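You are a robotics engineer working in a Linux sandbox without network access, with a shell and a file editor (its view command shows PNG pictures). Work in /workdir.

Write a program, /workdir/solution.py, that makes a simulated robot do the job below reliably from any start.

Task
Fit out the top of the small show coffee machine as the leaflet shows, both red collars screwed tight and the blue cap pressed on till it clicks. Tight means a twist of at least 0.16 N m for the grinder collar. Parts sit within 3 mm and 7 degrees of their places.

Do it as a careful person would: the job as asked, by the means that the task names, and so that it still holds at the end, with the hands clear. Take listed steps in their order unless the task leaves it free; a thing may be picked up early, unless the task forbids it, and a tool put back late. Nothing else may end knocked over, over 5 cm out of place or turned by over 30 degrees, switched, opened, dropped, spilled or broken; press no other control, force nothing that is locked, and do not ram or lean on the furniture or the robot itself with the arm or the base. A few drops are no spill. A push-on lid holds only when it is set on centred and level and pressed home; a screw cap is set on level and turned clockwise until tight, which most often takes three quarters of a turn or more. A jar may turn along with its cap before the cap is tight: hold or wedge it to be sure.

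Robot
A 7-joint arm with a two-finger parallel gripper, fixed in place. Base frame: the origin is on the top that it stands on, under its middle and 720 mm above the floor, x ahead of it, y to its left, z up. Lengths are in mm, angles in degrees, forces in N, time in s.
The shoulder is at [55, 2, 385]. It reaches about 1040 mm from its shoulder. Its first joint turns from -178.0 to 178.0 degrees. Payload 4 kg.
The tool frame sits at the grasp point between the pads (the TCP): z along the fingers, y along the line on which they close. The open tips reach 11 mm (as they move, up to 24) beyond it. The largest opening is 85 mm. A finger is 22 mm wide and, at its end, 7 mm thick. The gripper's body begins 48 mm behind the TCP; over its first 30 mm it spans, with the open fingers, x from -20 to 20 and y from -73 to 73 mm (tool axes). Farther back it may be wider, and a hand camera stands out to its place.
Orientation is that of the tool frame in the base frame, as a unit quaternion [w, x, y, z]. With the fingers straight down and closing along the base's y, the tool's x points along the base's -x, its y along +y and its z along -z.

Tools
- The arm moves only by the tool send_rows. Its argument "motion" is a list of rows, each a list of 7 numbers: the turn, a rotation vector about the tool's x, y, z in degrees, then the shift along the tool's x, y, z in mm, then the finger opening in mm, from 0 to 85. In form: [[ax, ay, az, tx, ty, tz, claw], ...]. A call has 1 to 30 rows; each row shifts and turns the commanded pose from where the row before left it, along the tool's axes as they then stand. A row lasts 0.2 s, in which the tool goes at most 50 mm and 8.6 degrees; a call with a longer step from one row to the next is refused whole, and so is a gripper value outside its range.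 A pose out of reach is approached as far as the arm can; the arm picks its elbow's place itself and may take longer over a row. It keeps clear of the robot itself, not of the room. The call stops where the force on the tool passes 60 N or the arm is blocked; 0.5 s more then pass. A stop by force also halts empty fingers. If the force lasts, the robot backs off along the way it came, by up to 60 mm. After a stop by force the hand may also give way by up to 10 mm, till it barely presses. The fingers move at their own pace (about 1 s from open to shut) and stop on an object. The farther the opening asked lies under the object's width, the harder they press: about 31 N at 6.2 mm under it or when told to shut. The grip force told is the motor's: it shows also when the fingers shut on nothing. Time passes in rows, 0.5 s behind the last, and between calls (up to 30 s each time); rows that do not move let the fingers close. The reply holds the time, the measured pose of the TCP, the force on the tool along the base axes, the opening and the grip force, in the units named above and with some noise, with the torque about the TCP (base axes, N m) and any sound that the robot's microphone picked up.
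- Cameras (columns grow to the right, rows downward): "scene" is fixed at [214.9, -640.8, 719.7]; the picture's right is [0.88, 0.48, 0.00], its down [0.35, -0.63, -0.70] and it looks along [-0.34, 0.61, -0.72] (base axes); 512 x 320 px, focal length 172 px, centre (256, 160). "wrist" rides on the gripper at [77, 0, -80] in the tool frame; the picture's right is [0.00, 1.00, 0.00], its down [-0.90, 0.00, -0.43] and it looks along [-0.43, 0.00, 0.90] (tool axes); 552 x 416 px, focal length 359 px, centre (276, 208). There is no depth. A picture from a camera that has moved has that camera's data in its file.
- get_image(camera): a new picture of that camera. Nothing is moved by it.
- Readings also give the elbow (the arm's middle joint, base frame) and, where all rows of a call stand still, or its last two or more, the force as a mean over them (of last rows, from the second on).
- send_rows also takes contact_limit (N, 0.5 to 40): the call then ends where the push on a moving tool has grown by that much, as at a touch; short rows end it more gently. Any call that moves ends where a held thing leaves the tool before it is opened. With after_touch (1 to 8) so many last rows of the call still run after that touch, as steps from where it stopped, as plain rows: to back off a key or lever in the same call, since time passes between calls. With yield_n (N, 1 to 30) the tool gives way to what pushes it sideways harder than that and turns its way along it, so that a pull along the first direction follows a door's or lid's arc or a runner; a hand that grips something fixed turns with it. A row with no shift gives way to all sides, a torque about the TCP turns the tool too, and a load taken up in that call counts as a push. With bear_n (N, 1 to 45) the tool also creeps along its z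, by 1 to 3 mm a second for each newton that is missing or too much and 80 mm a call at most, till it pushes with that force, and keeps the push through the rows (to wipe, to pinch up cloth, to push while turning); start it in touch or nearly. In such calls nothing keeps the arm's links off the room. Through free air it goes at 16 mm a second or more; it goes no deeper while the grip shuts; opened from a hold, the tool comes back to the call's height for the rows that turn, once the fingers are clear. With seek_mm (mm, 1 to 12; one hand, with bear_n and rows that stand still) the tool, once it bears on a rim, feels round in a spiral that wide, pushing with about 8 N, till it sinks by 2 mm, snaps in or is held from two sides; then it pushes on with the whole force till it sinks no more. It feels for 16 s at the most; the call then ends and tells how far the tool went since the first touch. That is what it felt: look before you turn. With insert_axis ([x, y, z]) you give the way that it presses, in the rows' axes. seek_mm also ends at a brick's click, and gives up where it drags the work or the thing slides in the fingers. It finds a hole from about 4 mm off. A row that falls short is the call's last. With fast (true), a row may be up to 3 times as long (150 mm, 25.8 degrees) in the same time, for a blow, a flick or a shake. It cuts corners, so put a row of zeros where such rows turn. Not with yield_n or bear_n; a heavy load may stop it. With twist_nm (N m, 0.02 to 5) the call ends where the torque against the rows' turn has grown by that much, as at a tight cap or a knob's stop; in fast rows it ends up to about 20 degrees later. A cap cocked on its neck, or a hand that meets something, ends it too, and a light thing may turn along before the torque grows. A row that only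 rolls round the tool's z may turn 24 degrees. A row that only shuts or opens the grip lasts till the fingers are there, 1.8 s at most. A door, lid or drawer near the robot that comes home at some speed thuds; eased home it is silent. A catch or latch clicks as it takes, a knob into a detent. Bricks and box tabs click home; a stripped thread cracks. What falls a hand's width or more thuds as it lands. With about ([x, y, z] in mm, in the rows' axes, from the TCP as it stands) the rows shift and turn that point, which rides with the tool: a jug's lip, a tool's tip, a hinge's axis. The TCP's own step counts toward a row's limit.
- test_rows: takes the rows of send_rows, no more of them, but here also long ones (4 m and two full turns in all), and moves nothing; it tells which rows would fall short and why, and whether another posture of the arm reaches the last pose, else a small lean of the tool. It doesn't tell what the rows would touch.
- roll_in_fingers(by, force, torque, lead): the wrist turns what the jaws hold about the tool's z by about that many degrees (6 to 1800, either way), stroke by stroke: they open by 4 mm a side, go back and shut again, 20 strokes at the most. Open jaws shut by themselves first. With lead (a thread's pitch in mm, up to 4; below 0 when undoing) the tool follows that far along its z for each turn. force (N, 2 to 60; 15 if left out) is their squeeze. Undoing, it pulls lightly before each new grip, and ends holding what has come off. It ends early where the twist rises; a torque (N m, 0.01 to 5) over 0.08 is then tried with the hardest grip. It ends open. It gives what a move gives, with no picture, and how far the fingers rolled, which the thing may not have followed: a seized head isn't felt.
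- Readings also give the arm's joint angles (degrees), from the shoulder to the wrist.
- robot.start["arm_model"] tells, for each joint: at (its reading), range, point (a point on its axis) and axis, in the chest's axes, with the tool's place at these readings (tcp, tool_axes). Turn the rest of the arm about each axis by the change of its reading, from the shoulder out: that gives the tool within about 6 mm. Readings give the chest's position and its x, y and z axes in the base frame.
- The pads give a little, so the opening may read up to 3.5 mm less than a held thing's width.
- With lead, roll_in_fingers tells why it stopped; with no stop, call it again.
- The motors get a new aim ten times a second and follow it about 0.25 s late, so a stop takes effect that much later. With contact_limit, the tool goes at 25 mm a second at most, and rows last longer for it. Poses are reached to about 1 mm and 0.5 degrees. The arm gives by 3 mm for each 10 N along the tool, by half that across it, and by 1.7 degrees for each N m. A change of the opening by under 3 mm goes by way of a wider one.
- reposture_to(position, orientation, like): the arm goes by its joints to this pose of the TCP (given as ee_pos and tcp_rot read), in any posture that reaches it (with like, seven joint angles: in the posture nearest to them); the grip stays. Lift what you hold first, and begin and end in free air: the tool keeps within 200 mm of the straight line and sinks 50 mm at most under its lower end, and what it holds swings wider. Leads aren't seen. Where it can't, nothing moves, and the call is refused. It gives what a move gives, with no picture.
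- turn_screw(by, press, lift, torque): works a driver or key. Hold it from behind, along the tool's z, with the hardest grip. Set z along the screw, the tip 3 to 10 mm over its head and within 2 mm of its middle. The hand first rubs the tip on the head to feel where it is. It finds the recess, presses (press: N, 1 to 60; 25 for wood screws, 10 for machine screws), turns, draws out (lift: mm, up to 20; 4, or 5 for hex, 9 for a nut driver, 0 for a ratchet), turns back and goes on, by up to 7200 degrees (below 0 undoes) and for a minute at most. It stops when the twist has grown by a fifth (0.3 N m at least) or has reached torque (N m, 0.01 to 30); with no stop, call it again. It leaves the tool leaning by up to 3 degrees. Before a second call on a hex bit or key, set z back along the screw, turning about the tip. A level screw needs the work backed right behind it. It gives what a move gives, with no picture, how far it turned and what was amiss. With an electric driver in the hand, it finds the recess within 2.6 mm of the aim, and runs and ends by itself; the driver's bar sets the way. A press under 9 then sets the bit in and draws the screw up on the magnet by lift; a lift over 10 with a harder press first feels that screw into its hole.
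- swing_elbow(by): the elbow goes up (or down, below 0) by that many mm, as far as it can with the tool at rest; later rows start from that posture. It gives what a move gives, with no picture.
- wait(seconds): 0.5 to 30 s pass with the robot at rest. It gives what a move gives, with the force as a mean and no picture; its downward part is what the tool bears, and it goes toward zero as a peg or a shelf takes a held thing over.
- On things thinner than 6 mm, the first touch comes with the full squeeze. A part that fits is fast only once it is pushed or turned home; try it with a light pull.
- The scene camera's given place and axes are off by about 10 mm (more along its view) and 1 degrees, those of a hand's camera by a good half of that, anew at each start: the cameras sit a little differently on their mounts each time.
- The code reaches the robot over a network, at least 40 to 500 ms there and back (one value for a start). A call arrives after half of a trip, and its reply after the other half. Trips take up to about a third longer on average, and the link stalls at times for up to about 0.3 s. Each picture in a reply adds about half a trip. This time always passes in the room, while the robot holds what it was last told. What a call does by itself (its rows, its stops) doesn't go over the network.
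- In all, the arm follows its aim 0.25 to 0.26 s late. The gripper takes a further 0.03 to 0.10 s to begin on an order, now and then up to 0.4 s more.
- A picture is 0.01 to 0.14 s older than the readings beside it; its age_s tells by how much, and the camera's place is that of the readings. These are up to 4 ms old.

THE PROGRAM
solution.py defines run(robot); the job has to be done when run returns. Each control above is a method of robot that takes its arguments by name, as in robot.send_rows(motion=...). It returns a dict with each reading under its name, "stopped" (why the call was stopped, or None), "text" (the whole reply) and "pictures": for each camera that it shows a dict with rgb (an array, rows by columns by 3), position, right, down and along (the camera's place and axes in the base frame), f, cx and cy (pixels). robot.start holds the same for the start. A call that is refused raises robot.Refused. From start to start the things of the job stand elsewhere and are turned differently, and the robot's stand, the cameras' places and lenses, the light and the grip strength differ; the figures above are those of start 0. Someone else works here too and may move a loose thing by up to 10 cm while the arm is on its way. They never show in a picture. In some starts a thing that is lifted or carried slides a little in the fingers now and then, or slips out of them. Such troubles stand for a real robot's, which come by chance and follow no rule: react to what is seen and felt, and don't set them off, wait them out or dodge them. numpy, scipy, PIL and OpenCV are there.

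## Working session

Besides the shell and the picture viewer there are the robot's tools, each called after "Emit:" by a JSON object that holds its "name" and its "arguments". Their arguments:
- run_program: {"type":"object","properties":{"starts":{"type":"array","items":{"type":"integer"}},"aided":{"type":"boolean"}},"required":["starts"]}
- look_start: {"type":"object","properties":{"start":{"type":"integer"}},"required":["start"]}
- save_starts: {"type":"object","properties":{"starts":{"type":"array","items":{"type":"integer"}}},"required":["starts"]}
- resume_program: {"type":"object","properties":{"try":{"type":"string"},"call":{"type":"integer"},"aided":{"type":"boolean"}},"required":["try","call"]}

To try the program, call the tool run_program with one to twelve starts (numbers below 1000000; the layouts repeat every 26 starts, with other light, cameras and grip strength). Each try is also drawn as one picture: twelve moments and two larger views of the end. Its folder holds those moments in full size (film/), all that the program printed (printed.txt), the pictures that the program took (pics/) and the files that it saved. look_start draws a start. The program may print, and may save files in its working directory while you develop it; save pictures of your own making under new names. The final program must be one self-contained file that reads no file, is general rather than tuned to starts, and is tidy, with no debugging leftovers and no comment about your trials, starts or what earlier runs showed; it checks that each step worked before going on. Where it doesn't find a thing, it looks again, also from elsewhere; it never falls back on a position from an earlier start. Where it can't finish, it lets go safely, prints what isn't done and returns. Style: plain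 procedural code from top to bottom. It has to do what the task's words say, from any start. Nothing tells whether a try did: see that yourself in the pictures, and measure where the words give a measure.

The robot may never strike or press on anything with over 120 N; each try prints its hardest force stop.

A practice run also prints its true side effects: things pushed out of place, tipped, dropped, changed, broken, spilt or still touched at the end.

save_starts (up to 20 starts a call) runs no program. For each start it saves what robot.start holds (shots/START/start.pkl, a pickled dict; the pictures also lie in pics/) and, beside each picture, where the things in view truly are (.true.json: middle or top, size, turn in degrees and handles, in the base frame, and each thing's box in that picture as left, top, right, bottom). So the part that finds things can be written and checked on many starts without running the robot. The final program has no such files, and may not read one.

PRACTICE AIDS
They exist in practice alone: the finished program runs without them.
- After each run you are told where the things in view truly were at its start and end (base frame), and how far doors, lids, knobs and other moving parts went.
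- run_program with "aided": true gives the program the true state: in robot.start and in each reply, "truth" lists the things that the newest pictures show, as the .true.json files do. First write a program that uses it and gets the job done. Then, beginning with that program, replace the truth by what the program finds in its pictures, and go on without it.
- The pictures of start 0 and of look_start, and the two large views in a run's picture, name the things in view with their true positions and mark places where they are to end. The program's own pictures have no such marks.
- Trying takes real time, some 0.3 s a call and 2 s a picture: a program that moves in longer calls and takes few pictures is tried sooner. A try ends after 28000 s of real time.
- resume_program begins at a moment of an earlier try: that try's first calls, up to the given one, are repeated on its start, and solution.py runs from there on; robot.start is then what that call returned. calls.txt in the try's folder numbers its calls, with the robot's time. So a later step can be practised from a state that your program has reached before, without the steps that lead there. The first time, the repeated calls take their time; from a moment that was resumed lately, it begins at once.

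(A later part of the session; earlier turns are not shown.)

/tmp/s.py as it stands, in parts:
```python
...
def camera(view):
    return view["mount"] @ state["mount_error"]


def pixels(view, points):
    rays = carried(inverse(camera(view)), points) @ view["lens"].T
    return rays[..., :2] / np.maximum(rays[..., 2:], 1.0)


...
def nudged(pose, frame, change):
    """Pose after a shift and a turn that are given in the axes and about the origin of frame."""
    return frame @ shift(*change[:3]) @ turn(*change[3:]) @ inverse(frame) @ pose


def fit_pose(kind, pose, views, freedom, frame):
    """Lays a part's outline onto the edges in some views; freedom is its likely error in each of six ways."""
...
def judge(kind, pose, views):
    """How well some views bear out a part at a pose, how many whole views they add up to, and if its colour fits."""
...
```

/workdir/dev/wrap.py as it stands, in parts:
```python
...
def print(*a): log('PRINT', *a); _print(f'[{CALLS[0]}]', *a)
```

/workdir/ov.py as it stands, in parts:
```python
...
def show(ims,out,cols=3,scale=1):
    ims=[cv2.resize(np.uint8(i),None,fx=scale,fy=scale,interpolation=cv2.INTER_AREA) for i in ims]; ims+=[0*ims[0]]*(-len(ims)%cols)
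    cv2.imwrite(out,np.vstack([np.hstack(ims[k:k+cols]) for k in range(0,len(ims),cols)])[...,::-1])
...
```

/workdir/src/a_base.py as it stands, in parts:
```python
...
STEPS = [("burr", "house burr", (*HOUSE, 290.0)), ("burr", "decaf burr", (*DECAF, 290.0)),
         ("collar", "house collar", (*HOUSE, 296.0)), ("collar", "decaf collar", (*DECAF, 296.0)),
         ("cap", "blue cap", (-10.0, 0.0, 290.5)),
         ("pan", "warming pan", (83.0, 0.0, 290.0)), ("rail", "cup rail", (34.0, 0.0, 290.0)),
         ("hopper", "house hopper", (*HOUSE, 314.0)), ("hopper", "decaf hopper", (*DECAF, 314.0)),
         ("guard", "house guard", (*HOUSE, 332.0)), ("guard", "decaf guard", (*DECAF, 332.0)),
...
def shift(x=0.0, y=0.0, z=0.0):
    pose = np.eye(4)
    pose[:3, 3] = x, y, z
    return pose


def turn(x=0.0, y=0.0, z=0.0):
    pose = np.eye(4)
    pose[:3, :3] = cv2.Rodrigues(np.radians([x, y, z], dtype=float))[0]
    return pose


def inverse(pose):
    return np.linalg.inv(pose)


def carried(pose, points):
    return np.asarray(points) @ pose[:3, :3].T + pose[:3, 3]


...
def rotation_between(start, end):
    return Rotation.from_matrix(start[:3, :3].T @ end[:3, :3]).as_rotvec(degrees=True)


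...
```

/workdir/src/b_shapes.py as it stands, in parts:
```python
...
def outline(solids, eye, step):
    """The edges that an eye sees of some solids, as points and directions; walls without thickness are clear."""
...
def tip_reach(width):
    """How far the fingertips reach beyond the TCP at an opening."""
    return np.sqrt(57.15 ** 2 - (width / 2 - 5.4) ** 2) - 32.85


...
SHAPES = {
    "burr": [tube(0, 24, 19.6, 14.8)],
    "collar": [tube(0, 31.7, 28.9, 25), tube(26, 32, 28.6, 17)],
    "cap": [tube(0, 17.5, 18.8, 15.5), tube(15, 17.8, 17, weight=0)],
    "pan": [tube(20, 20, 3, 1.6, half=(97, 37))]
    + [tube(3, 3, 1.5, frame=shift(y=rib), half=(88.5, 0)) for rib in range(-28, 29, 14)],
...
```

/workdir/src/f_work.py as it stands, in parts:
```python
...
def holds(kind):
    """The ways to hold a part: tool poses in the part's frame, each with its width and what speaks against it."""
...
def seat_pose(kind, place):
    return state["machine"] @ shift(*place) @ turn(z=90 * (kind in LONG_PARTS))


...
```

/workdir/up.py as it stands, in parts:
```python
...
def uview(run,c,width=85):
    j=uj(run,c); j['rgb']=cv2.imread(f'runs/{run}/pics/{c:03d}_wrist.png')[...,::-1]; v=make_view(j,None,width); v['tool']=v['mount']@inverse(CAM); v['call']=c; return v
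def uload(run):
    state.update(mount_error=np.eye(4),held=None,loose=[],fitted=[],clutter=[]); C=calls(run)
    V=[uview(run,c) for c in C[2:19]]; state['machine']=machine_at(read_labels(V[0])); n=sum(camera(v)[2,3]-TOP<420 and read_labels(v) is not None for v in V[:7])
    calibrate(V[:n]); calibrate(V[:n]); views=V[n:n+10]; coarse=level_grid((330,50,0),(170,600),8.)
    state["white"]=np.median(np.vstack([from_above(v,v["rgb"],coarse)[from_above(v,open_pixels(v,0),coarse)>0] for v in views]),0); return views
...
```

```bash
cd /workdir && cat src/d_move.py; cat t_k.py t_k2.py; cat up.py ov.py t_a.py
```

```text
# ---------------------------------------------------------------- the arm and what it must keep clear of

def postures(poses):
    """Joint angles, elbow and wrist for each tool pose with the elbow up, and whether it is reached."""
    poses = np.asarray(poses)
    wrist = poses[:, :3, 3] - HAND * poses[:, :3, 2]
    span = wrist - SHOULDER
    out = np.sqrt(np.maximum(length(span[:, :2]) ** 2 - WRIST_OFFSET ** 2, 1))
    reach = np.clip(np.hypot(out, span[:, 2]), 150, UPPER_ARM + FOREARM - 1)
    pan = np.arctan2(span[:, 1], span[:, 0]) + np.arctan2(WRIST_OFFSET, out)
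    bend = np.arccos((reach ** 2 - UPPER_ARM ** 2 - FOREARM ** 2) / (2 * UPPER_ARM * FOREARM))
    dip = np.arctan2(out, span[:, 2]) - np.arctan2(FOREARM * np.sin(bend), UPPER_ARM + FOREARM * np.cos(bend))
    elbow = SHOULDER + Rotation.from_euler("ZY", np.c_[pan, dip]).apply([0, -18, UPPER_ARM])
    rest = Rotation.from_euler("ZY", np.c_[pan, dip + bend]).inv().as_matrix() @ poses[:, :3, :3]
    side = np.where((rest[:, 0, 2] < 0) & (np.abs(rest[:, 1, 2]) < 0.07), -1, 1)
    roll = np.where(np.abs(rest[:, 1, 2]) < 0.07, 0, np.arctan2(rest[:, 1, 2], rest[:, 0, 2]))
    twist = np.arctan2(rest[:, 1, 0] - rest[:, 0, 1], -rest[:, 0, 0] - rest[:, 1, 1])
    joints = np.degrees(np.c_[pan, dip, 0 * pan, bend, -roll, side * np.arccos(np.clip(rest[:, 2, 2], -1, 1)),
                              twist + roll])
    reached = (np.abs(joints) < JOINT_LIMITS).all(1) & (joints[:, 3] > 20) & (out > 110)
    return joints, elbow, wrist, reached


def obstacles(*but):
    parts = [part for part in state["loose"] + state["fitted"] if not any(part is other for other in but)]
    return placed(MACHINE + FITTINGS[:3], state["machine"]) + STAND + WALL + state["clutter"] + bodies(parts)


def gaps(solids, poses, points):
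    """For each tool pose, the least distance from some points that ride on the tool to the solids."""
    cloud = points @ poses[:, :3, :3].transpose(0, 2, 1) + poses[:, None, :3, 3]
    middles, spread = cloud.mean(1), length(points - points.mean(0)).max()
    least = np.full(len(poses), 40.0)
    for solid in solids:
        near = distance([solid], middles) < spread + least
        if near.any():
            least[near] = np.minimum(least[near], distance([solid], cloud[near]).min(1))
    return least


def clearances(poses, solids, opening):
    """For each tool pose, the room left round the fingers and round the rest of the arm."""
    poses = np.asarray(poses)
    _, elbow, wrist, reached = postures(poses)
    share = np.linspace(0, 1, 12)[:, None, None]
    upper_arm = distance(solids, SHOULDER + (0.15 + 0.85 * share) * (elbow - SHOULDER)).min(0) - 80
    forearm = distance(solids, elbow + share * (wrist - elbow)).min(0) - 62
    links = finger_solids(opening)
    tips = np.vstack([skin(solid, 7) for solid in links[:4]])
    knuckles = np.vstack([skin(solid, 16) for solid in links[4:]])
    hand = np.vstack([skin(solid, 20) for solid in HAND_SOLIDS])
    fingers, rest = np.full((2, len(poses)), -99.0)
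    reached &= gaps(TABLE_TOP, poses, tips) > 1
    fingers[reached] = gaps(solids, poses[reached], tips)
    rest[reached] = np.minimum(gaps(solids + TABLE_TOP, poses[reached], knuckles) - 1,
                               gaps(solids + TABLE_TOP, poses[reached], hand) - 5)
    return fingers, np.minimum(rest, np.minimum(upper_arm, forearm))


def room(poses, solids, opening, load=None):
    """For each tool pose, the least room left round the arm and round a load, given as points in the tool frame."""
    least = np.minimum(*clearances(poses, solids, opening))
    return least if load is None else np.minimum(least, gaps(solids + TABLE_TOP, np.asarray(poses), load))


def polar(pose):
    """A tool pose as the wrist's bearing, distance and height, and the hand's two tilts and twist."""
    wrist = pose[:3, 3] - HAND * pose[:3, 2]
    hand = turn(z=-bearing(wrist)) @ pose @ turn(x=180)
    axis = np.cross([0, 0, 1], hand[:3, 2])
    tilt = axis * np.degrees(np.arctan2(length(axis), hand[2, 2])) / (length(axis) + 1e-12)
    twist = rotation_between(turn(*tilt), hand)[2]
    return np.array([bearing(wrist), length((wrist - SHOULDER)[:2]), wrist[2], *tilt[:2], twist])


def from_polar(values):
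    pan, out, height, tilt_x, tilt_y, twist = values
    wrist = shift(*SHOULDER[:2]) @ turn(z=pan) @ shift(out, 0, height)
    return wrist @ turn(tilt_x, tilt_y) @ turn(z=twist) @ turn(x=180) @ shift(z=HAND)


def swing(*poses):
    """Closely spaced poses that swing round the robot from each pose to the next; the first is left out."""
    path = []
    for start, end in zip(map(polar, poses), map(polar, poses[1:])):
        change = np.abs(end - start)
        tilt = length(change[3:5])
        way = np.radians(change[0]) * (max(start[1], end[1]) + 100) + length(change[1:3]) + np.radians(tilt) * HAND
        count = int(max(way / 35, (change[0] + tilt + change[5]) / 7)) + 1
        path += [from_polar(values) for values in np.linspace(start, end, count + 1)[1:]]
    return path


def climb(pose, *scene):
    """A clear way from pose up to where the upright hand can cross the machine, or None."""
    path = [pose]
    for _ in range(25):
        here = polar(path[-1])
        summit = from_polar([min(here[0], 55), np.clip(here[1], 300, 480), CROSSING + HAND, 0, 0, here[5]])
        rest = swing(path[-1], summit)
        if room(rest, *scene).min() > 20:
            return path + rest
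        upright = -here[3:5] / max(length(here[3:5]), 6)
        steps = np.array([(np.degrees(side / here[1]), out, up, *upright * straighten, 0) for side in (0, -15, 15)
                          for out in (0, -20, 20) for up in (30, 8) for straighten in (0, 3, 6)])
        poses = [from_polar(here + step) for step in steps]
        left = room(poses, *scene)
        best = np.argmax(np.minimum(left, 25) + np.abs(steps) @ [-0.1, -0.02, 0.2, 0.1, 0.1, 0])
        if left[best] < 2:
            return None
        path += swing(path[-1], poses[best])
    return None


def setting():
    """What the arm must keep clear of, how wide its fingers are and the points of what they hold."""
    held = state["held"]
    load = body_points(held["kind"], inverse(held["hold"])) if held else None
    return obstacles(), max(state["claw"], state["reply"]["width"]), load


def route(goal):
    """A clear way from where the tool is to goal, no higher than it needs to be; or None."""
    scene = setting()
    margin = np.clip(room([state["tool"], goal], *scene).min() - 3, 1, 20)
    if room(swing(state["tool"], goal), *scene).min() > margin:
        return swing(state["tool"], goal)
    up, down = climb(state["tool"], *scene), climb(goal, *scene)
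    for height in (250, 350, 440, 1000) if up and down else ():
        ascent, descent = ([way[0]] + [pose for pose in way[1:] if pose[2, 3] < height] for way in (up, down))
        across = swing(ascent[-1], descent[-1])
        if room(across, *scene).min() > (25 if height < CROSSING else 5):
            return ascent[1:] + across + descent[-2::-1]
    return None


# ---------------------------------------------------------------- moving

def note(reply):
    """Keeps a reply's readings, and notices when the held part has gone."""
    w, x, y, z = reply["tcp_rot"]
    state["tool"] = shift(*reply["ee_pos"])
    state["tool"][:3, :3] = Rotation.from_quat([x, y, z, w]).as_matrix()
    state["aim"], state["reply"] = state["tool"], reply
    state["sounds"] += str(reply.get("heard", ""))
    held = state["held"]
    if held and ("left the tool" in str(reply["stopped"]) or reply["width"] < max(0.8, held["width"] - 6)):
        state.update(held=None, lost_at=state["tool"][:3, 3])
        raise RuntimeError(f"the {held['kind']} slipped out of the fingers")
    return reply


def send(rows, **options):
    """Sends rows, and keeps track of the commanded pose, which is steadier than the measured one."""
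    start = aim = state["aim"]
    for row in rows:
        aim = aim @ shift(*row[3:]) @ turn(*row[:3])
    motion = [[float(value) for value in row] + [float(state["claw"])] for row in rows]
    reply = note(state["robot"].send_rows(motion=motion, **options))
    way, left = (aim - start)[:3, 3], (aim - state["tool"])[:3, 3]
    if reply["stopped"]:
        left = (left - way * (left @ way) / (way @ way + 1e-9)) * ("contact_limit" in options)
    if length(left) < 1.2:
        state["aim"] = shift(*0.7 * left) @ state["tool"]
    return reply


def set_fingers(opening):
    state["claw"] = opening
    return send([STILL])["width"]


def follow(poses, **options):
    """Takes the tool through closely spaced poses; tells whether nothing stopped it."""
    while poses:
        poses = line(state["aim"], poses[0], 45, 8) + poses[1:]
        rows = [[*rotation_between(a, b), *(inverse(a) @ b)[:3, 3]] for a, b in zip([state["aim"]] + poses, poses[:30])]
        if send(rows, **options)["stopped"]:
            return False
        poses = poses[30:]
    return True


def move(pose, step=10.0, **options):
    return follow(line(state["aim"], pose, step, 7.0), **options)


def rise(height):
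    move(shift(z=height) @ state["aim"])


def reposture(pose):
    """Goes to pose by the joints and ends with the elbow up."""
    x, y, z, w = Rotation.from_matrix(pose[:3, :3]).as_quat().tolist()
    try:
        reply = state["robot"].reposture_to(position=pose[:3, 3].tolist(), orientation=[w, x, y, z],
                                            like=postures([pose])[0][0].tolist())
    except state["robot"].Refused:
        return False
    return not note(reply)["stopped"]


def travel(path):
    """Follows a way, and puts the arm back into the posture it was planned for whenever the elbow strays."""
    for stretch in np.array_split(path, len(path) // 11 + 1):
        arrived = follow(list(stretch))
        if not arrived and "robot's body" in state["reply"]["stopped"]:
            rest = stretch[length(stretch[:, :3, 3] - state["tool"][:3, 3]).argmin():]
            arrived = reposture(rest[0]) and follow(list(rest))
        if not arrived:
            raise RuntimeError(f"the arm was stopped on its way ({state['reply']['stopped']})")
        joints, elbow, _, _ = postures(stretch[-1:])
        reply = state["reply"]
        astray = length(elbow - reply["elbow"]) > 40 or np.abs(joints - reply["joint angles"]).max() > 30
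        if astray and room(stretch[-1:], *setting())[0] > 15:
            reposture(stretch[-1])


def go_to(pose):
    path = route(pose)
    if not path:
        raise RuntimeError("no clear way was found")
    travel(path)


def take_view():
    picture = state["robot"].get_image(camera="wrist")["pictures"]["wrist"]
    return make_view(picture, state["tool"], state["reply"]["width"])


def look_at(place, far, aside=0, slant=0, earlier=()):
    """Adds to earlier views one of a place, from a new spot as near the asked viewpoint as gives a free sight."""
    place = np.asarray(place, float)
    choices = np.array([(swerve, lean, more) for swerve in range(-140, 141, 20)
                        for lean in (45, 35, 25, 15, 5, -5, -15) for more in (0, 70, -70)])
    poses = np.array([viewpoint(place, far + more, bearing(place) + swerve, lean) for swerve, lean, more in choices])
    eyes = poses[:, :3, :3] @ CAMERA_PLACE + poses[:, :3, 3]
    share = np.linspace(0.1, 1, 20)[:, None]
    rays = place + share[..., None] * (eyes - place)
    free = distance(placed(MACHINE, state["machine"]) + STAND, rays) / (0.3 + share)
    merit = np.minimum(free.min(0), 60) - np.abs(choices - [aside, 25 - slant, 0]) @ [0.1, 0.2, 0.1]
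    for view in earlier:
        merit += 0.3 * np.minimum(length(eyes - camera(view)[:3, 3]), 100)
    merit[~postures(poses)[3]] = -np.inf
    state["claw"], poses = 85, poses[np.argsort(-merit)[:90]]
    for pose in poses[room(poses, obstacles(), 85) > 15]:
        path = route(pose)
        if path:
            travel(path)
            return [*earlier, take_view()]
    return list(earlier)


def look_twice(place, far):
    return look_at(place, far, 35, 20, look_at(place, far, -35))
from t_a import *
r='041_start1020'; prep(r)
h=min((p for p in state['loose'] if p['kind']=='hopper'),key=lambda p:p['pose'][1,3]); print('survey',h['pose'][:3,3])
c=min((p for p in state['loose'] if p['kind']=='collar'),key=lambda p:p['pose'][1,3]); print('survey',c['pose'][:3,3])
ims=[]
for k in(145,148,150):
    v=uview(r,k,78); m=measured('hopper',h['pose'],[v]); print(k,m['pose'][:3,3],m['mark'],v['tool'][:3,2:].T.ravel(),np.ravel(clearances([v['tool']],bodies([h]),78)))
    im=v['rgb'].astype('uint8').copy()
    for q in pixels(v,body_points('hopper',h['pose'],8)): cv2.circle(im,tuple(np.int32(q)),1,(0,255,0),-1)
    ims.append(im)
for d in range(0,40,5): print(d,np.ravel(clearances([v['tool']@shift(z=d)],bodies([h]),78)))
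forget(h)
for ks in((145,),(148,),(148,150)):
    V=[uview(r,k,78) for k in ks]
    P=[measured('hopper',p,V) for p in proposals('hopper',0,V,level_grid((300,-250,0),(150,150),2.),{})]; p=max(P,key=lambda p:p['mark']); print(ks,p['pose'][:3,3],p['mark'])
show(ims,'pics/a.png',3)
from t_a import *
import ov
G=ov.__dict__
r='041_start1013'; prep(r)
goals=[seat_pose(k,p) for k,n,p in STEPS]
state['fitted']=[dict(kind=STEPS[i][0],pose=goals[i]) for i in range(8)]
state['loose']=[p for p in state['loose'] if p['kind'] in('guard','black lid','orange lid')]
e=camera(uview(r,428)); p=identify((e[:3,3]-e[:3,2]*(e[2,3]-20)/e[2,2])*[1,1,0],[uview(r,428),uview(r,431)]); print(p['kind'],middle_of('hopper',p['pose']),p['mark'])
still_there(p,[uview(r,435)]); pl=plan_picking(p,[goals[8]],obstacles(p)); hold=pl[0]; print(hold[:3,2:].T.ravel(),pl[2][:3,2:].T.ravel())
V=[uview(r,435),uview(r,440,24),uview(r,442,24)]; print((V[2]['tool']@shift(z=35))[:3,2:].T.ravel()); still_there(p,V); print(p['mark'],(inverse(p['pose'])@V[2]['tool']@shift(z=35))[:3,1:].T.ravel())
state['held']=dict(kind='hopper',hold=hold,width=4); ims=[]
for c in(451,456):
    v=uview(r,c,4); state['tool']=v['tool']; G['take_view']=lambda:v
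    P0=v['tool']@inverse(state['held']['hold']); check_hold(); P=v['tool']@inverse(state['held']['hold'])
    print(c,(P0-goals[8])[:3,3],P0[:3,2],judge('hopper',P0,[v]),'->',(P-goals[8])[:3,3],P[:3,2],judge('hopper',P,[v]))
    pads=v['tool']@shift(z=12)
    starts = [nudged(shift(z=-slide) @ P0, pads, (along, 0, 0, 0, pivot, 0)) for pivot in range(-60, 61, 6) for slide in (0, 7, 14) for along in (-5, 0, 5)]
    Q = best_fit('hopper', starts, [v], (4, 1, 5, 4, 8, 2), pads); print('   wide',(Q-goals[8])[:3,3],Q[:3,2],judge('hopper',Q,[v]))
    for X in(P,Q):
        im=np.uint8(255*(v['rgb']/255)**.6).copy()
        for q in pixels(v,carried(X,outline(SHAPES['hopper'],carried(inverse(X),camera(v)[:3,3]),4)[0])): cv2.circle(im,tuple(np.int32(q)),1,(0,255,0),-1)
        ims.append(im)
v=uview(r,463,18); T=shift(z=-50)@v['tool']@shift(z=25); print('release',(T@inverse(state['held']['hold'])-goals[8])[:3,3],(T@inverse(state['held']['hold']))[:3,2])
show(ims,'pics/a.png',2,1.3)
from ov import *
import json,os
CAM=shift(*CAMERA_PLACE); CAM[:3,:3]=np.c_[[0,1,0],np.cross(CAMERA_AXIS,[0,1,0]),CAMERA_AXIS]
def calls(run): return sorted(int(os.path.basename(f).split('_')[0]) for f in glob.glob(f'runs/{run}/pics/*wrist.json'))
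def uj(run,c): return json.load(open(f'runs/{run}/pics/{c:03d}_wrist.json'))
def uview(run,c,width=85):
    j=uj(run,c); j['rgb']=cv2.imread(f'runs/{run}/pics/{c:03d}_wrist.png')[...,::-1]; v=make_view(j,None,width); v['tool']=v['mount']@inverse(CAM); v['call']=c; return v
def uload(run):
    state.update(mount_error=np.eye(4),held=None,loose=[],fitted=[],clutter=[]); C=calls(run)
    V=[uview(run,c) for c in C[2:19]]; state['machine']=machine_at(read_labels(V[0])); n=sum(camera(v)[2,3]-TOP<420 and read_labels(v) is not None for v in V[:7])
    calibrate(V[:n]); calibrate(V[:n]); views=V[n:n+10]; coarse=level_grid((330,50,0),(170,600),8.)
    state["white"]=np.median(np.vstack([from_above(v,v["rgb"],coarse)[from_above(v,open_pixels(v,0),coarse)>0] for v in views]),0); return views
if __name__=='__main__':
    ims=[]
    for a in sys.argv[4:]:
        r,c=a.split(':'); cs=[k for k in calls(r) if int(c.split('..')[0])<=k<=int(c.split('..')[1])] if '..' in c else map(int,c.split(','))
        ims+=[lab(cv2.resize(cv2.imread(f'runs/{r}/pics/{k:03d}_wrist.png')[...,::-1],None,fx=float(sys.argv[3]),fy=float(sys.argv[3]),interpolation=cv2.INTER_AREA),f'{r[-4:]} {k}') for k in cs]
    show(ims,sys.argv[1],int(sys.argv[2]))
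import pickle,glob,sys,time
exec(''.join(open(f).read() for f in sorted(glob.glob('/workdir/src/*.py'))))
from data import *; from sheet import sheet
np.set_printoptions(precision=2,suppress=True,linewidth=200)
def true_pose(t): return shift(t['centre'][0],t['centre'][1],t['foot_top_z'][0])@turn(z=t['yaw'])
def overlay(v,pts,c,half,size=400,gamma=1):
    u=pixels(v,np.array(c,float)); h=half*v['lens'][0,0]/carried(inverse(camera(v)),c)[2]; sc=size/2/h
    im=cv2.warpAffine((255*(v['rgb']/255.)**gamma).astype('uint8'),np.array([[1/sc,0,u[0]-h],[0,1/sc,u[1]-h]]),(size,size),flags=cv2.INTER_CUBIC|cv2.WARP_INVERSE_MAP)
    for q in (pixels(v,pts)-u+h)*sc:
        if np.abs(q).max()<5000: cv2.circle(im,(int(round(q[0])),int(round(q[1]))),1,(0,255,0),-1)
    return im
state['white']=np.array([200.,195,185]); cv2.setNumThreads(1)
def load(run):
    d=pickle.load(open(f'/workdir/runs/{run}/views.pkl','rb')); state.update(d['state']); return d['views']
def full(v):
    if 'rgb' not in v:
        v['rgb']=cv2.imdecode(v['png'],1).astype('f4'); v['edges']=edge_field(v['rgb']); v['masks']={}
    return v
def show(ims,out,cols=3,scale=1):
    ims=[cv2.resize(np.uint8(i),None,fx=scale,fy=scale,interpolation=cv2.INTER_AREA) for i in ims]; ims+=[0*ims[0]]*(-len(ims)%cols)
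    cv2.imwrite(out,np.vstack([np.hstack(ims[k:k+cols]) for k in range(0,len(ims),cols)])[...,::-1])
def lab(im,t):
    im=np.ascontiguousarray(np.uint8(im)); cv2.putText(im,str(t),(4,18),0,.6,(255,255,0),2); return im
from up import *
def prep(r):
    views=uload(r); cells=level_grid(*TABLE,2.0)
    map_table(views); search(views,cells,1.15); map_table(views); search(views,cells,1.15)
    print(r,'missing',[k for k in PASS_MARKS if missing(k)])
    return views
if __name__=='__main__':
  prep('038_start1010')
  for r,cs in(('038_start1007',(274,279)),('038_start1007',(265,269)),('038_start1005',(236,240)),('038_start1005',(249,255))):
    prep(r); forget(next(p for p in state['loose'] if p['kind']=='cap'))
    V=[uview(r,c) for c in cs]
    pan=next(p for p in state['loose'] if p['kind']=='pan')
    search(V,level_grid(pan['pose'][:3,3],(200,200),2.),np.inf)
    if missing('cap'): print('no cap'); continue
    p=state['loose'].pop(); print(cs,p['pose'][:3,3],p['mark'],'in pan',carried(inverse(pan['pose']),p['pose'][:3,3]))
    p=identify(p['pose'][:3,3],V)
    if not p: print('not identified'); continue
    print('  id',p['kind'],p['pose'][:3,3],p['pose'][2,2],p['mark'])
    for fr in((5,5,5,0,0,0),(5,5,5,3,3,0)):
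        pose=best_fit('cap',[shift(z=h)@p['pose'] for h in(4,10)],V,fr,shift(*middle_of('cap',p['pose'])))
        print('  ref',pose[:3,3],np.degrees(np.arccos(min(1,pose[2,2]))),judge('cap',pose,V)[0]/.6)
```

View /workdir/pics/a.png

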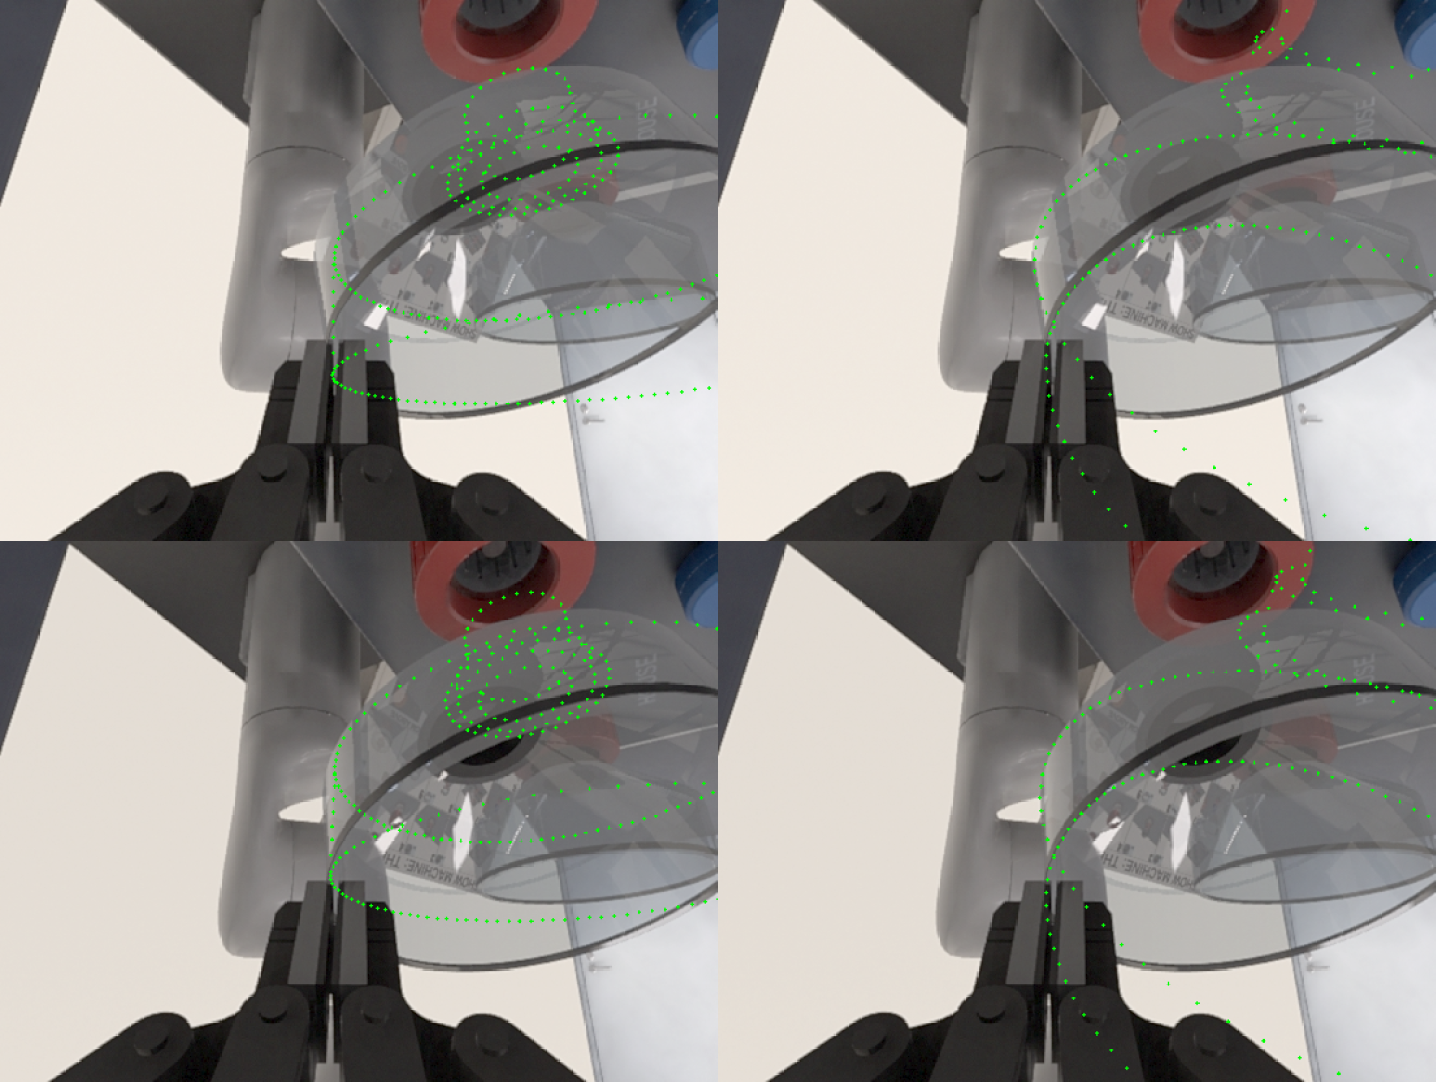

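```bash
cd /workdir && export OMP_NUM_THREADS=1 OPENBLAS_NUM_THREADS=1; time python3 t_k2.py; cat runs/041_start1013/printed.txt; nproc
```

```text
041_start1013 missing []
hopper [243.55 307.3   39.77] 1.2838976526980637
[-0.68 -0.   -0.73  8.58 56.5  91.2 ] [  0.1    0.13  -0.99 177.57 308.35  75.08]
[  0.08   0.14  -0.99 178.17 309.2   76.97]
1.3274123684720762 [  1.     0.01   0.     0.01  -0.68  -0.73 -56.4    8.39  91.45]
451 [ 0.71  0.5  58.31] [0. 0. 1.] (np.float64(-0.08600419818577788), np.float64(0.5320415224913494), np.True_) -> [-0.71 -1.8  49.64] [0.02 0.01 1.  ] (np.float64(0.0015177658341666877), np.float64(0.5938062283737024), np.True_)
   wide [37.16 71.04 85.77] [-0.39 -0.76  0.53] (np.float64(0.45976443366006264), np.float64(0.2003031933101863), np.True_)
456 [ 1.3  -2.79 39.12] [0. 0. 1.] (np.float64(0.02454966047548909), np.float64(0.5960748269896194), np.True_) -> [ 1.35 -5.41 30.05] [-0.02  0.02  1.  ] (np.float64(0.08771376699400184), np.float64(0.6329606401384082), np.True_)
   wide [42.45 68.95 79.39] [-0.44 -0.76  0.48] (np.float64(0.4444052508014647), np.float64(0.16389438085327784), np.True_)
release [ 3.06 -5.4  -6.73] [-0.04  0.02  1.  ]
decaf collar: the collar slipped out of the fingers
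decaf hopper: the hopper slipped out of the fingers
decaf hopper: the hopper slipped out of the fingers
decaf hopper: the hopper does not sit in its place
decaf hopper: no loose hopper was found
All parts are fitted.
1
real	0m48.837s
user	0m48.618s
sys	0m0.192s
```

```bash
cd /workdir && export OMP_NUM_THREADS=1 OPENBLAS_NUM_THREADS=1; cat > t_k3.py <<'EOF'
from t_a import *
r='041_start1013'; uload(r)
goals=[seat_pose(k,p) for k,n,p in STEPS]
hold=[h for h,w,c in holds('hopper') if abs(h[0,2]+.68)<.01 and h[1,3]>50][0]
ims=[]
rng=np.random.default_rng(0)
for c in(451,456):
    v=uview(r,c,4); P0=v['tool']@inverse(hold); pads=v['tool']@shift(z=12)
    starts=[nudged(P0,pads,rng.uniform(-1,1,6)*[10,2,10,25,30,25]) for _ in range(150)]
    fits=[fit_pose('hopper',p,[v],np.array((5,2,5,8,8,8)),pads) for p in starts]
    J=[judge('hopper',p,[v]) for p in fits]
    o=np.argsort([-j[0]*(j[1]>.4) for j in J])[:6]
    for k in o:
        D=inverse(pads)@fits[k]@inverse(P0)@pads
        print(c,np.round(J[k][:2],2),D[:3,3],rotation_between(np.eye(4),D),'pads in part',carried(inverse(fits[k]),pads[:3,3]),'axis',fits[k][:3,2])
    X=fits[o[0]]
    for _ in range(4): X=fit_pose('hopper',X,[v],np.array((5,2,5,8,8,8)),pads)
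    print(judge('hopper',X,[v]),carried(inverse(X),pads[:3,3]),X[:3,2],(inverse(X)@pads)[:3,1])
    im=np.uint8(255*(v['rgb']/255)**.6).copy()
    for q in pixels(v,carried(X,outline(SHAPES['hopper'],carried(inverse(X),camera(v)[:3,3]),4)[0])): cv2.circle(im,tuple(np.int32(q)),1,(0,255,0),-1)
    ims.append(im)
show(ims,'pics/b.png',2,1.3)
EOF
time python3 t_k3.py; grep -n "" runs/041_start1013/calls.txt | sed -n 1,3p; grep -c "" runs/041_start1013/calls.txt; python3 up.py pics/a.png 4 0.7 041_start1013:428..470
```

```text
451 [0.27 0.56] [-6.19  0.82  9.38] [ 9.28 28.3   3.18] pads in part [10.99 58.97 79.49] axis [-0.2  -0.43  0.88]
451 [0.25 0.43] [ 0.37  2.57 -4.91] [-10.74  11.92  -2.12] pads in part [-3.34 59.96 80.2 ] axis [-0.19 -0.14  0.97]
451 [0.22 0.52] [0.99 0.97 7.52] [-1.56 19.97  1.26] pads in part [ 6.65 57.27 86.75] axis [-0.2  -0.28  0.94]
451 [0.22 0.75] [-3.65 -0.5  14.36] [  4.42 -14.65 -12.1 ] pads in part [10.4  56.77 93.36] axis [0.29 0.14 0.95]
451 [0.21 0.42] [-6.69  0.81  2.96] [ -3.38 -21.85   7.86] pads in part [ 7.61 57.87 82.91] axis [0.08 0.39 0.92]
451 [0.2  0.51] [-10.61   1.6    1.27] [ 6.3  10.31  0.9 ] pads in part [ 7.6  58.29 74.57] axis [-0.04 -0.19  0.98]
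(np.float64(0.3052949748095502), np.float64(0.5256806850384969), np.True_) [ 7.37 57.86 81.09] [-0.23 -0.42  0.88] [ 0.06 -1.    0.01]
456 [0.29 0.53] [-2.04  0.92  2.83] [ 8.91 24.68  4.17] pads in part [ 3.59 57.95 81.57] axis [-0.21 -0.38  0.9 ]
456 [0.26 0.52] [-6.89  1.53 -0.53] [10.59 30.91 12.49] pads in part [ 1.23 58.92 75.83] axis [-0.35 -0.4   0.85]
456 [0.24 0.43] [-4.47 -1.36 -0.59] [-5.16 27.19  9.81] pads in part [ 1.37 56.02 77.84] axis [-0.41 -0.3   0.86]
456 [0.24 0.4 ] [ 2.87 -0.47 -2.48] [ -7.89 -15.58  13.73] pads in part [-3.23 55.84 81.39] axis [-0.09  0.36  0.93]
456 [0.23 0.47] [ 6.26  0.21 -7.99] [ 18.09  19.17 -18.66] pads in part [-9.61 56.97 84.14] axis [ 0.2  -0.49  0.85]
456 [0.22 0.54] [-0.45  1.12  9.87] [-3.12 27.46 10.76] pads in part [ 9.79 57.61 85.49] axis [-0.4  -0.3   0.86]
(np.float64(0.28239956571171015), np.float64(0.526292389627009), np.True_) [ 2.96 58.68 81.8 ] [-0.21 -0.38  0.9 ] [ 0.18 -0.98  0.02]
1:1 8.1 s reposture_to
2:2 8.2 s get_image
3:3 8.4 s get_image
830
real	0m16.527s
user	0m16.309s
sys	0m0.180s
```

View /workdir/pics/a.png

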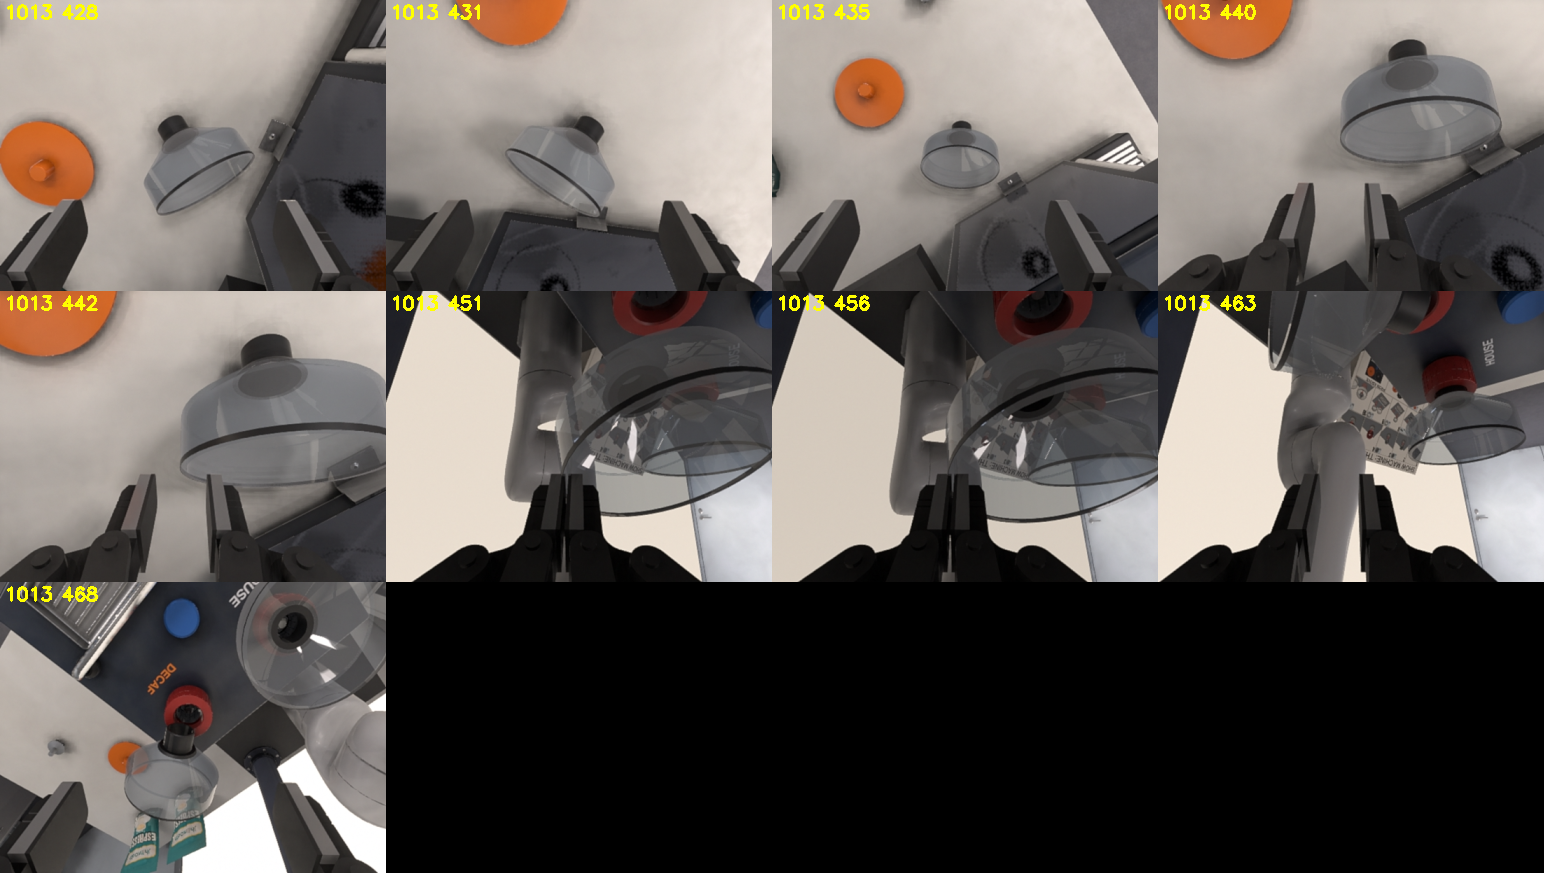

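View /workdir/pics/b.png

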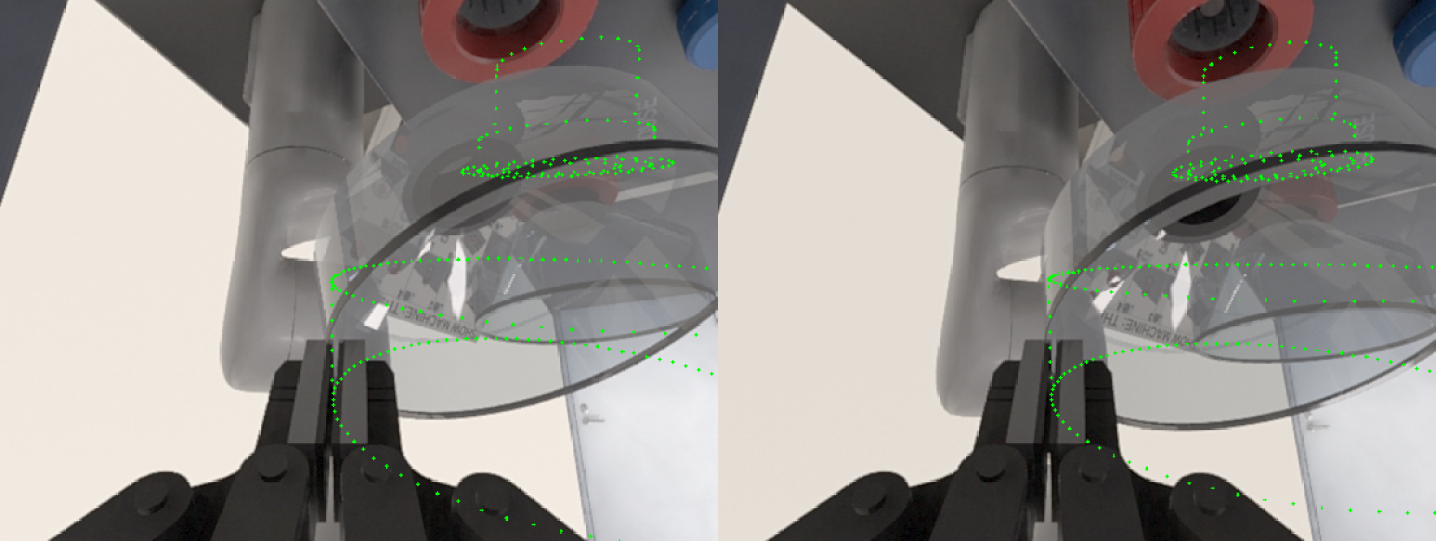

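```bash
cd /workdir && export OMP_NUM_THREADS=1 OPENBLAS_NUM_THREADS=1; cat > t_k3.py <<'EOF'
from t_a import *
r='041_start1013'; uload(r)
goals=[seat_pose(k,p) for k,n,p in STEPS]
hold=[h for h,w,c in holds('hopper') if abs(h[0,2]+.68)<.01 and h[1,3]>50][0]
ims=[]
rng=np.random.default_rng(0)
for c in(451,456):
    v=uview(r,c,4); P0=v['tool']@inverse(hold); pads=v['tool']@shift(z=12)
    starts=[shift(z=-s)@P0@shift(0,57,84)@turn(x=a)@turn(y=b)@shift(0,-57,-84) for s in (5,10,15,20) for a in range(-36,37,6) for b in(-20,-10,0,10,20)]
    fits=[fit_pose('hopper',p,[v],np.array((5,2,5,8,8,8)),pads) for p in starts]
    J=[judge('hopper',p,[v]) for p in fits]
    o=np.argsort([-j[0]*(j[1]>.4) for j in J])[:6]
    for k in o:
        D=inverse(P0@shift(0,57,84))@fits[k]@shift(0,57,84)
        print(c,np.round(J[k][:2],2),D[:3,3],rotation_between(np.eye(4),D),'pads in part',carried(inverse(fits[k]),pads[:3,3]),'axis',fits[k][:3,2])
    X=fits[o[0]]
    for _ in range(4): X=fit_pose('hopper',X,[v],np.array((5,2,5,8,8,8)),pads)
    print(judge('hopper',X,[v]),carried(inverse(X),pads[:3,3]),X[:3,2],(inverse(X)@pads)[:3,1])
    print('tip corners',carried(inverse(X)@v['tool'],[[-11,0,tip_reach(3)],[11,0,tip_reach(3)]]))
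    im=np.uint8(255*(v['rgb']/255)**.6).copy()
    for q in pixels(v,carried(X,outline(SHAPES['hopper'],carried(inverse(X),camera(v)[:3,3]),4)[0])): cv2.circle(im,tuple(np.int32(q)),1,(0,255,0),-1)
    ims.append(im)
show(ims,'pics/b.png',2,1.3)
EOF
time python3 t_k3.py; sed -n 435,465p runs/041_start1013/calls.txt; cat dev/wrap.py dev/w1.py mk.sh
```

```text
451 [0.27 0.56] [ -0.99  -0.8  -10.05] [ 13.03 -20.54  -3.31] pads in part [ 4.16 59.27 91.16] axis [ 0.01 -0.41  0.91]
451 [0.25 0.74] [ -0.86  -1.09 -11.38] [12.26 10.89 -0.12] pads in part [-0.6  59.67 93.51] axis [0.28 0.06 0.96]
451 [0.24 0.76] [  1.72   1.42 -16.44] [ 8.26 19.54 -7.38] pads in part [-6.12 56.68 97.74] axis [0.3  0.2  0.93]
451 [0.23 0.53] [-0.37 -0.36 -9.02] [  6.78 -19.62   1.76] pads in part [ 3.23 57.64 90.72] axis [-0.06 -0.35  0.94]
451 [0.22 0.45] [-0.38 -0.83 -4.58] [-11.31  19.23  -2.28] pads in part [-0.27 56.73 87.1 ] axis [0.   0.38 0.92]
451 [0.21 0.45] [-1.13 -0.69 -8.29] [-19.84  -0.96  -2.14] pads in part [ 1.67 54.96 90.37] axis [-0.3   0.16  0.94]
(np.float64(0.20983398692701036), np.float64(0.5613744375005637), np.True_) [ 6.24 58.64 91.34] [ 0.   -0.41  0.91] [ 0.06 -0.98  0.21]
tip corners [[-9.51 58.64 95.91]
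 [ 0.23 55.12 76.5 ]]
456 [0.25 0.55] [-2.82 -1.61 -9.95] [  7.71 -20.21  -1.52] pads in part [ 5.83 59.25 90.53] axis [-0.08 -0.37  0.93]
456 [0.22 0.54] [-0.49 -1.21 -5.94] [  5.43 -18.6   -1.24] pads in part [ 2.2  58.13 87.77] axis [-0.1  -0.33  0.94]
456 [0.21 0.49] [-0.16 -1.16 -6.32] [ -6.83 -19.91   0.27] pads in part [ 2.15 57.11 88.32] axis [-0.29 -0.24  0.93]
456 [0.2  0.49] [  1.28   0.37 -20.57] [-17.58 -20.52  -0.09] pads in part [  5.69  50.52 100.97] axis [-0.45 -0.15  0.88]
456 [0.2  0.49] [-1.05 -1.11 -9.66] [-22.39  19.22  -3.68] pads in part [-1.21 54.45 91.74] axis [-0.16  0.46  0.87]
456 [0.2 0.5] [ -2.67  -1.42 -10.74] [-17.28  20.12  -3.68] pads in part [-0.24 55.14 93.53] axis [-0.08  0.44  0.9 ]
(np.float64(0.29883363723335427), np.float64(0.6084), np.True_) [ 7.42 60.41 89.25] [-0.09 -0.39  0.92] [ 0.16 -0.98  0.13]
tip corners [[-8.18 58.55 93.98]
 [ 1.5  57.39 74.26]]
435 982.5 s get_image
436 985.1 s send_rows
437 986.9 s reposture_to
438 989.4 s send_rows
439 989.5 s get_image
440 995.4 s send_rows
441 997.6 s send_rows
442 999.5 s send_rows
443 1000.9 s reposture_to
444 1000.9 s get_image
445 1003.4 s send_rows
446 1005.5 s send_rows
447 1007.7 s send_rows
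448 1010.2 s reposture_to
449 1010.2 s get_image
450 1014.5 s send_rows
451 1016.9 s send_rows
452 1018.6 s reposture_to
453 1021.0 s send_rows
454 1022.9 s reposture_to
455 1022.9 s get_image
456 1025.4 s send_rows
457 1027.7 s send_rows
458 1030.5 s reposture_to
459 1032.8 s send_rows
460 1032.9 s get_image
461 1046.1 s send_rows
462 1048.6 s send_rows
463 1048.7 s get_image
464 1051.5 s send_rows
465 1054.1 s send_rows


# ================= development logging
import pickle, time, traceback, inspect
np.set_printoptions(precision=1, suppress=True, linewidth=220)
LOG = []; VIEWS = []; CALLS = [0]; CPU0 = time.process_time()
def log(*a): LOG.append(f"[{CALLS[0]} {state['reply']['time_s']:.0f}s] " + ' '.join(str(x) for x in a))
class Proxy:
    def __init__(s, r): s.r = r; s.start = r.start; s.Refused = r.Refused
    def __getattr__(s, n):
        def f(**k):
            try: r = getattr(s.r, n)(**k)
            except s.Refused as e:
                log('REFUSED', n, str(e)[:150]); raise
            CALLS[0] += 1
            if n != 'get_image':
                o = {a: b for a, b in k.items() if a not in ('motion', 'position', 'orientation', 'like', 'insert_axis')}
                who = '/'.join(fr.function for fr in inspect.stack(0)[1:9][::-1] if fr.function not in ('g', 'send', 'follow', '<genexpr>', 'run', '<module>', '<listcomp>'))[-45:]
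                LOG.append(f"   .{CALLS[0]} {r['time_s']:.0f}s {who} {n[:4]}{len(k.get('motion', []))} {o or ''} p{np.array(r['ee_pos'])} F{np.array(r['ft_force'])} tz{r['wrist_torque'][2]} w{r['width']} q{np.array(r['joint angles']).round().astype(int)} {r.get('heard') or ''} {r['stopped'] or ''}")
                if r['stopped'] and 'contact_limit' not in k and n != 'roll_in_fingers' or 'leant' in r['text']: (print if 'leant' in r['text'] else log)('!!', [l for l in r['text'].split('\n') if 'leant' in l or 'stopped' in l])
            else: state['truth'] = r.get('truth')
            return r
        return f
def near_truth(p, far=70):
    T = [t for t in state.get('truth') or [] if length(np.array(t['centre']) - p) < far]
    return [(t['name'], t['centre'], t.get('tilt'), t.get('yaw')) for t in sorted(T, key=lambda t: length(np.array(t['centre']) - p))[:2]]
def wrap(name, after):
    f = globals()[name]
    def g(*a, **k):
        r = f(*a, **k); after(r, *a, **k); return r
    globals()[name] = g
def _view(v):
    VIEWS.append(dict(call=CALLS[0], who=[fr.function for fr in inspect.stack(0)[2:9] if fr.function != 'g'], mount=v['mount'], lens=v['lens'], tool=v['tool'], width=v['width'], truth=state.get('truth'),
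                      held=state['held'] and dict(state['held']), fitted=list(state['fitted']), png=cv2.imencode('.png', v['rgb'].astype('uint8'))[1]))
wrap('take_view', _view)
wrap('find_machine', lambda r: log('machine', state['machine'][:3, 3], rotation_between(np.eye(4), state['machine']).round(2).tolist()))
wrap('survey', lambda r: log('survey', [(p['kind'], *p['pose'][:2, 3].round().astype(int).tolist(), round(float(p['mark']), 2)) for p in state['loose']], 'missing', [k for k in PASS_MARKS if missing(k)], 'clutter', [(*c['frame'][:2, 3].astype(int).tolist(), int(c['outer'])) for c in state['clutter'] if c['frame'][0, 3] > 150]))
wrap('examine', lambda r, place, *a: log('EXAMINE', place, r and [(p['kind'], middle_of(p['kind'], p['pose']), int(np.degrees(np.arccos(np.clip(p['pose'][2, 2], -1, 1)))), round(float(p['mark']), 2)) for p in state['loose'][-1:]], near_truth(place + [0, 0, 20])))
wrap('still_there', lambda r, part, *a: log('place', r, round(float(part.get('mark', 0)), 2), part['kind'], middle_of(part['kind'], part['pose']), near_truth(middle_of(part['kind'], part['pose']))[:1]))
wrap('plan_picking', lambda r, part, *a: log('plan', part['kind'], r and (r[2][:3, 2].round(2).tolist(), 'lean', int(np.degrees(np.arccos(np.clip(-r[0][2, 2], -1, 1)))), r[3], np.ravel(clearances([r[2]], obstacles(part), r[3])))))
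_run = run
def run(robot):
    try: _run(Proxy(robot))
    except Exception: print(traceback.format_exc()[-900:])
    finally:
        log('cpu', time.process_time() - CPU0)
        open('log.txt', 'w').write('\n'.join(LOG) + '\n')
        pickle.dump(dict(views=VIEWS, state={k: v for k, v in state.items() if k not in ('robot', 'reply', 'views')}), open('views.pkl', 'wb'))
_print = print
def print(*a): log('PRINT', *a); _print(f'[{CALLS[0]}]', *a)
_ch = check_hold
def check_hold():
    h = state['held']; P = state['tool'] @ inverse(h['hold']); _ch(); r = state['tool'] @ inverse(h['hold']); m = middle_of(h['kind'], r)
    t = [t for t in near_truth(m) if h['kind'].split()[-1] in t[0]]
    log('hold', h['kind'], 'w', h['width'], 'change', m - middle_of(h['kind'], P), 'tilt', np.degrees(np.arccos([r[2, 2]])), *(('err', m - t[0][1], 'true tilt', t[0][2]) if t else ()))
wrap('sits_right', lambda r, kind, goal, *a: log('SITS', kind, r[0], r[1] is not None and (middle_of(kind, r[1]) - middle_of(kind, goal), rotation_between(goal, r[1])), [(np.array(t[1]) - middle_of(kind, goal), t[2]) for t in near_truth(middle_of(kind, goal), 25) if kind.split()[-1] in t[0]]))
wrap('set_down', lambda r, goal: log('set down', [(p['kind'], p['pose'][:2, 3], p['pose'][2, 2].round(2)) for p in state['loose'][-1:]]))
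wrap('drag_out', lambda r, part: log('drag', r, [(p['kind'], p['pose'][:2, 3]) for p in [part] + state['loose'][-1:]]))
#!/bin/sh
cd /workdir; cat src/*.py dev/wrap.py "$@" > solution.py; python3 -m py_compile solution.py
real	0m27.077s
user	0m26.871s
sys	0m0.147s
```

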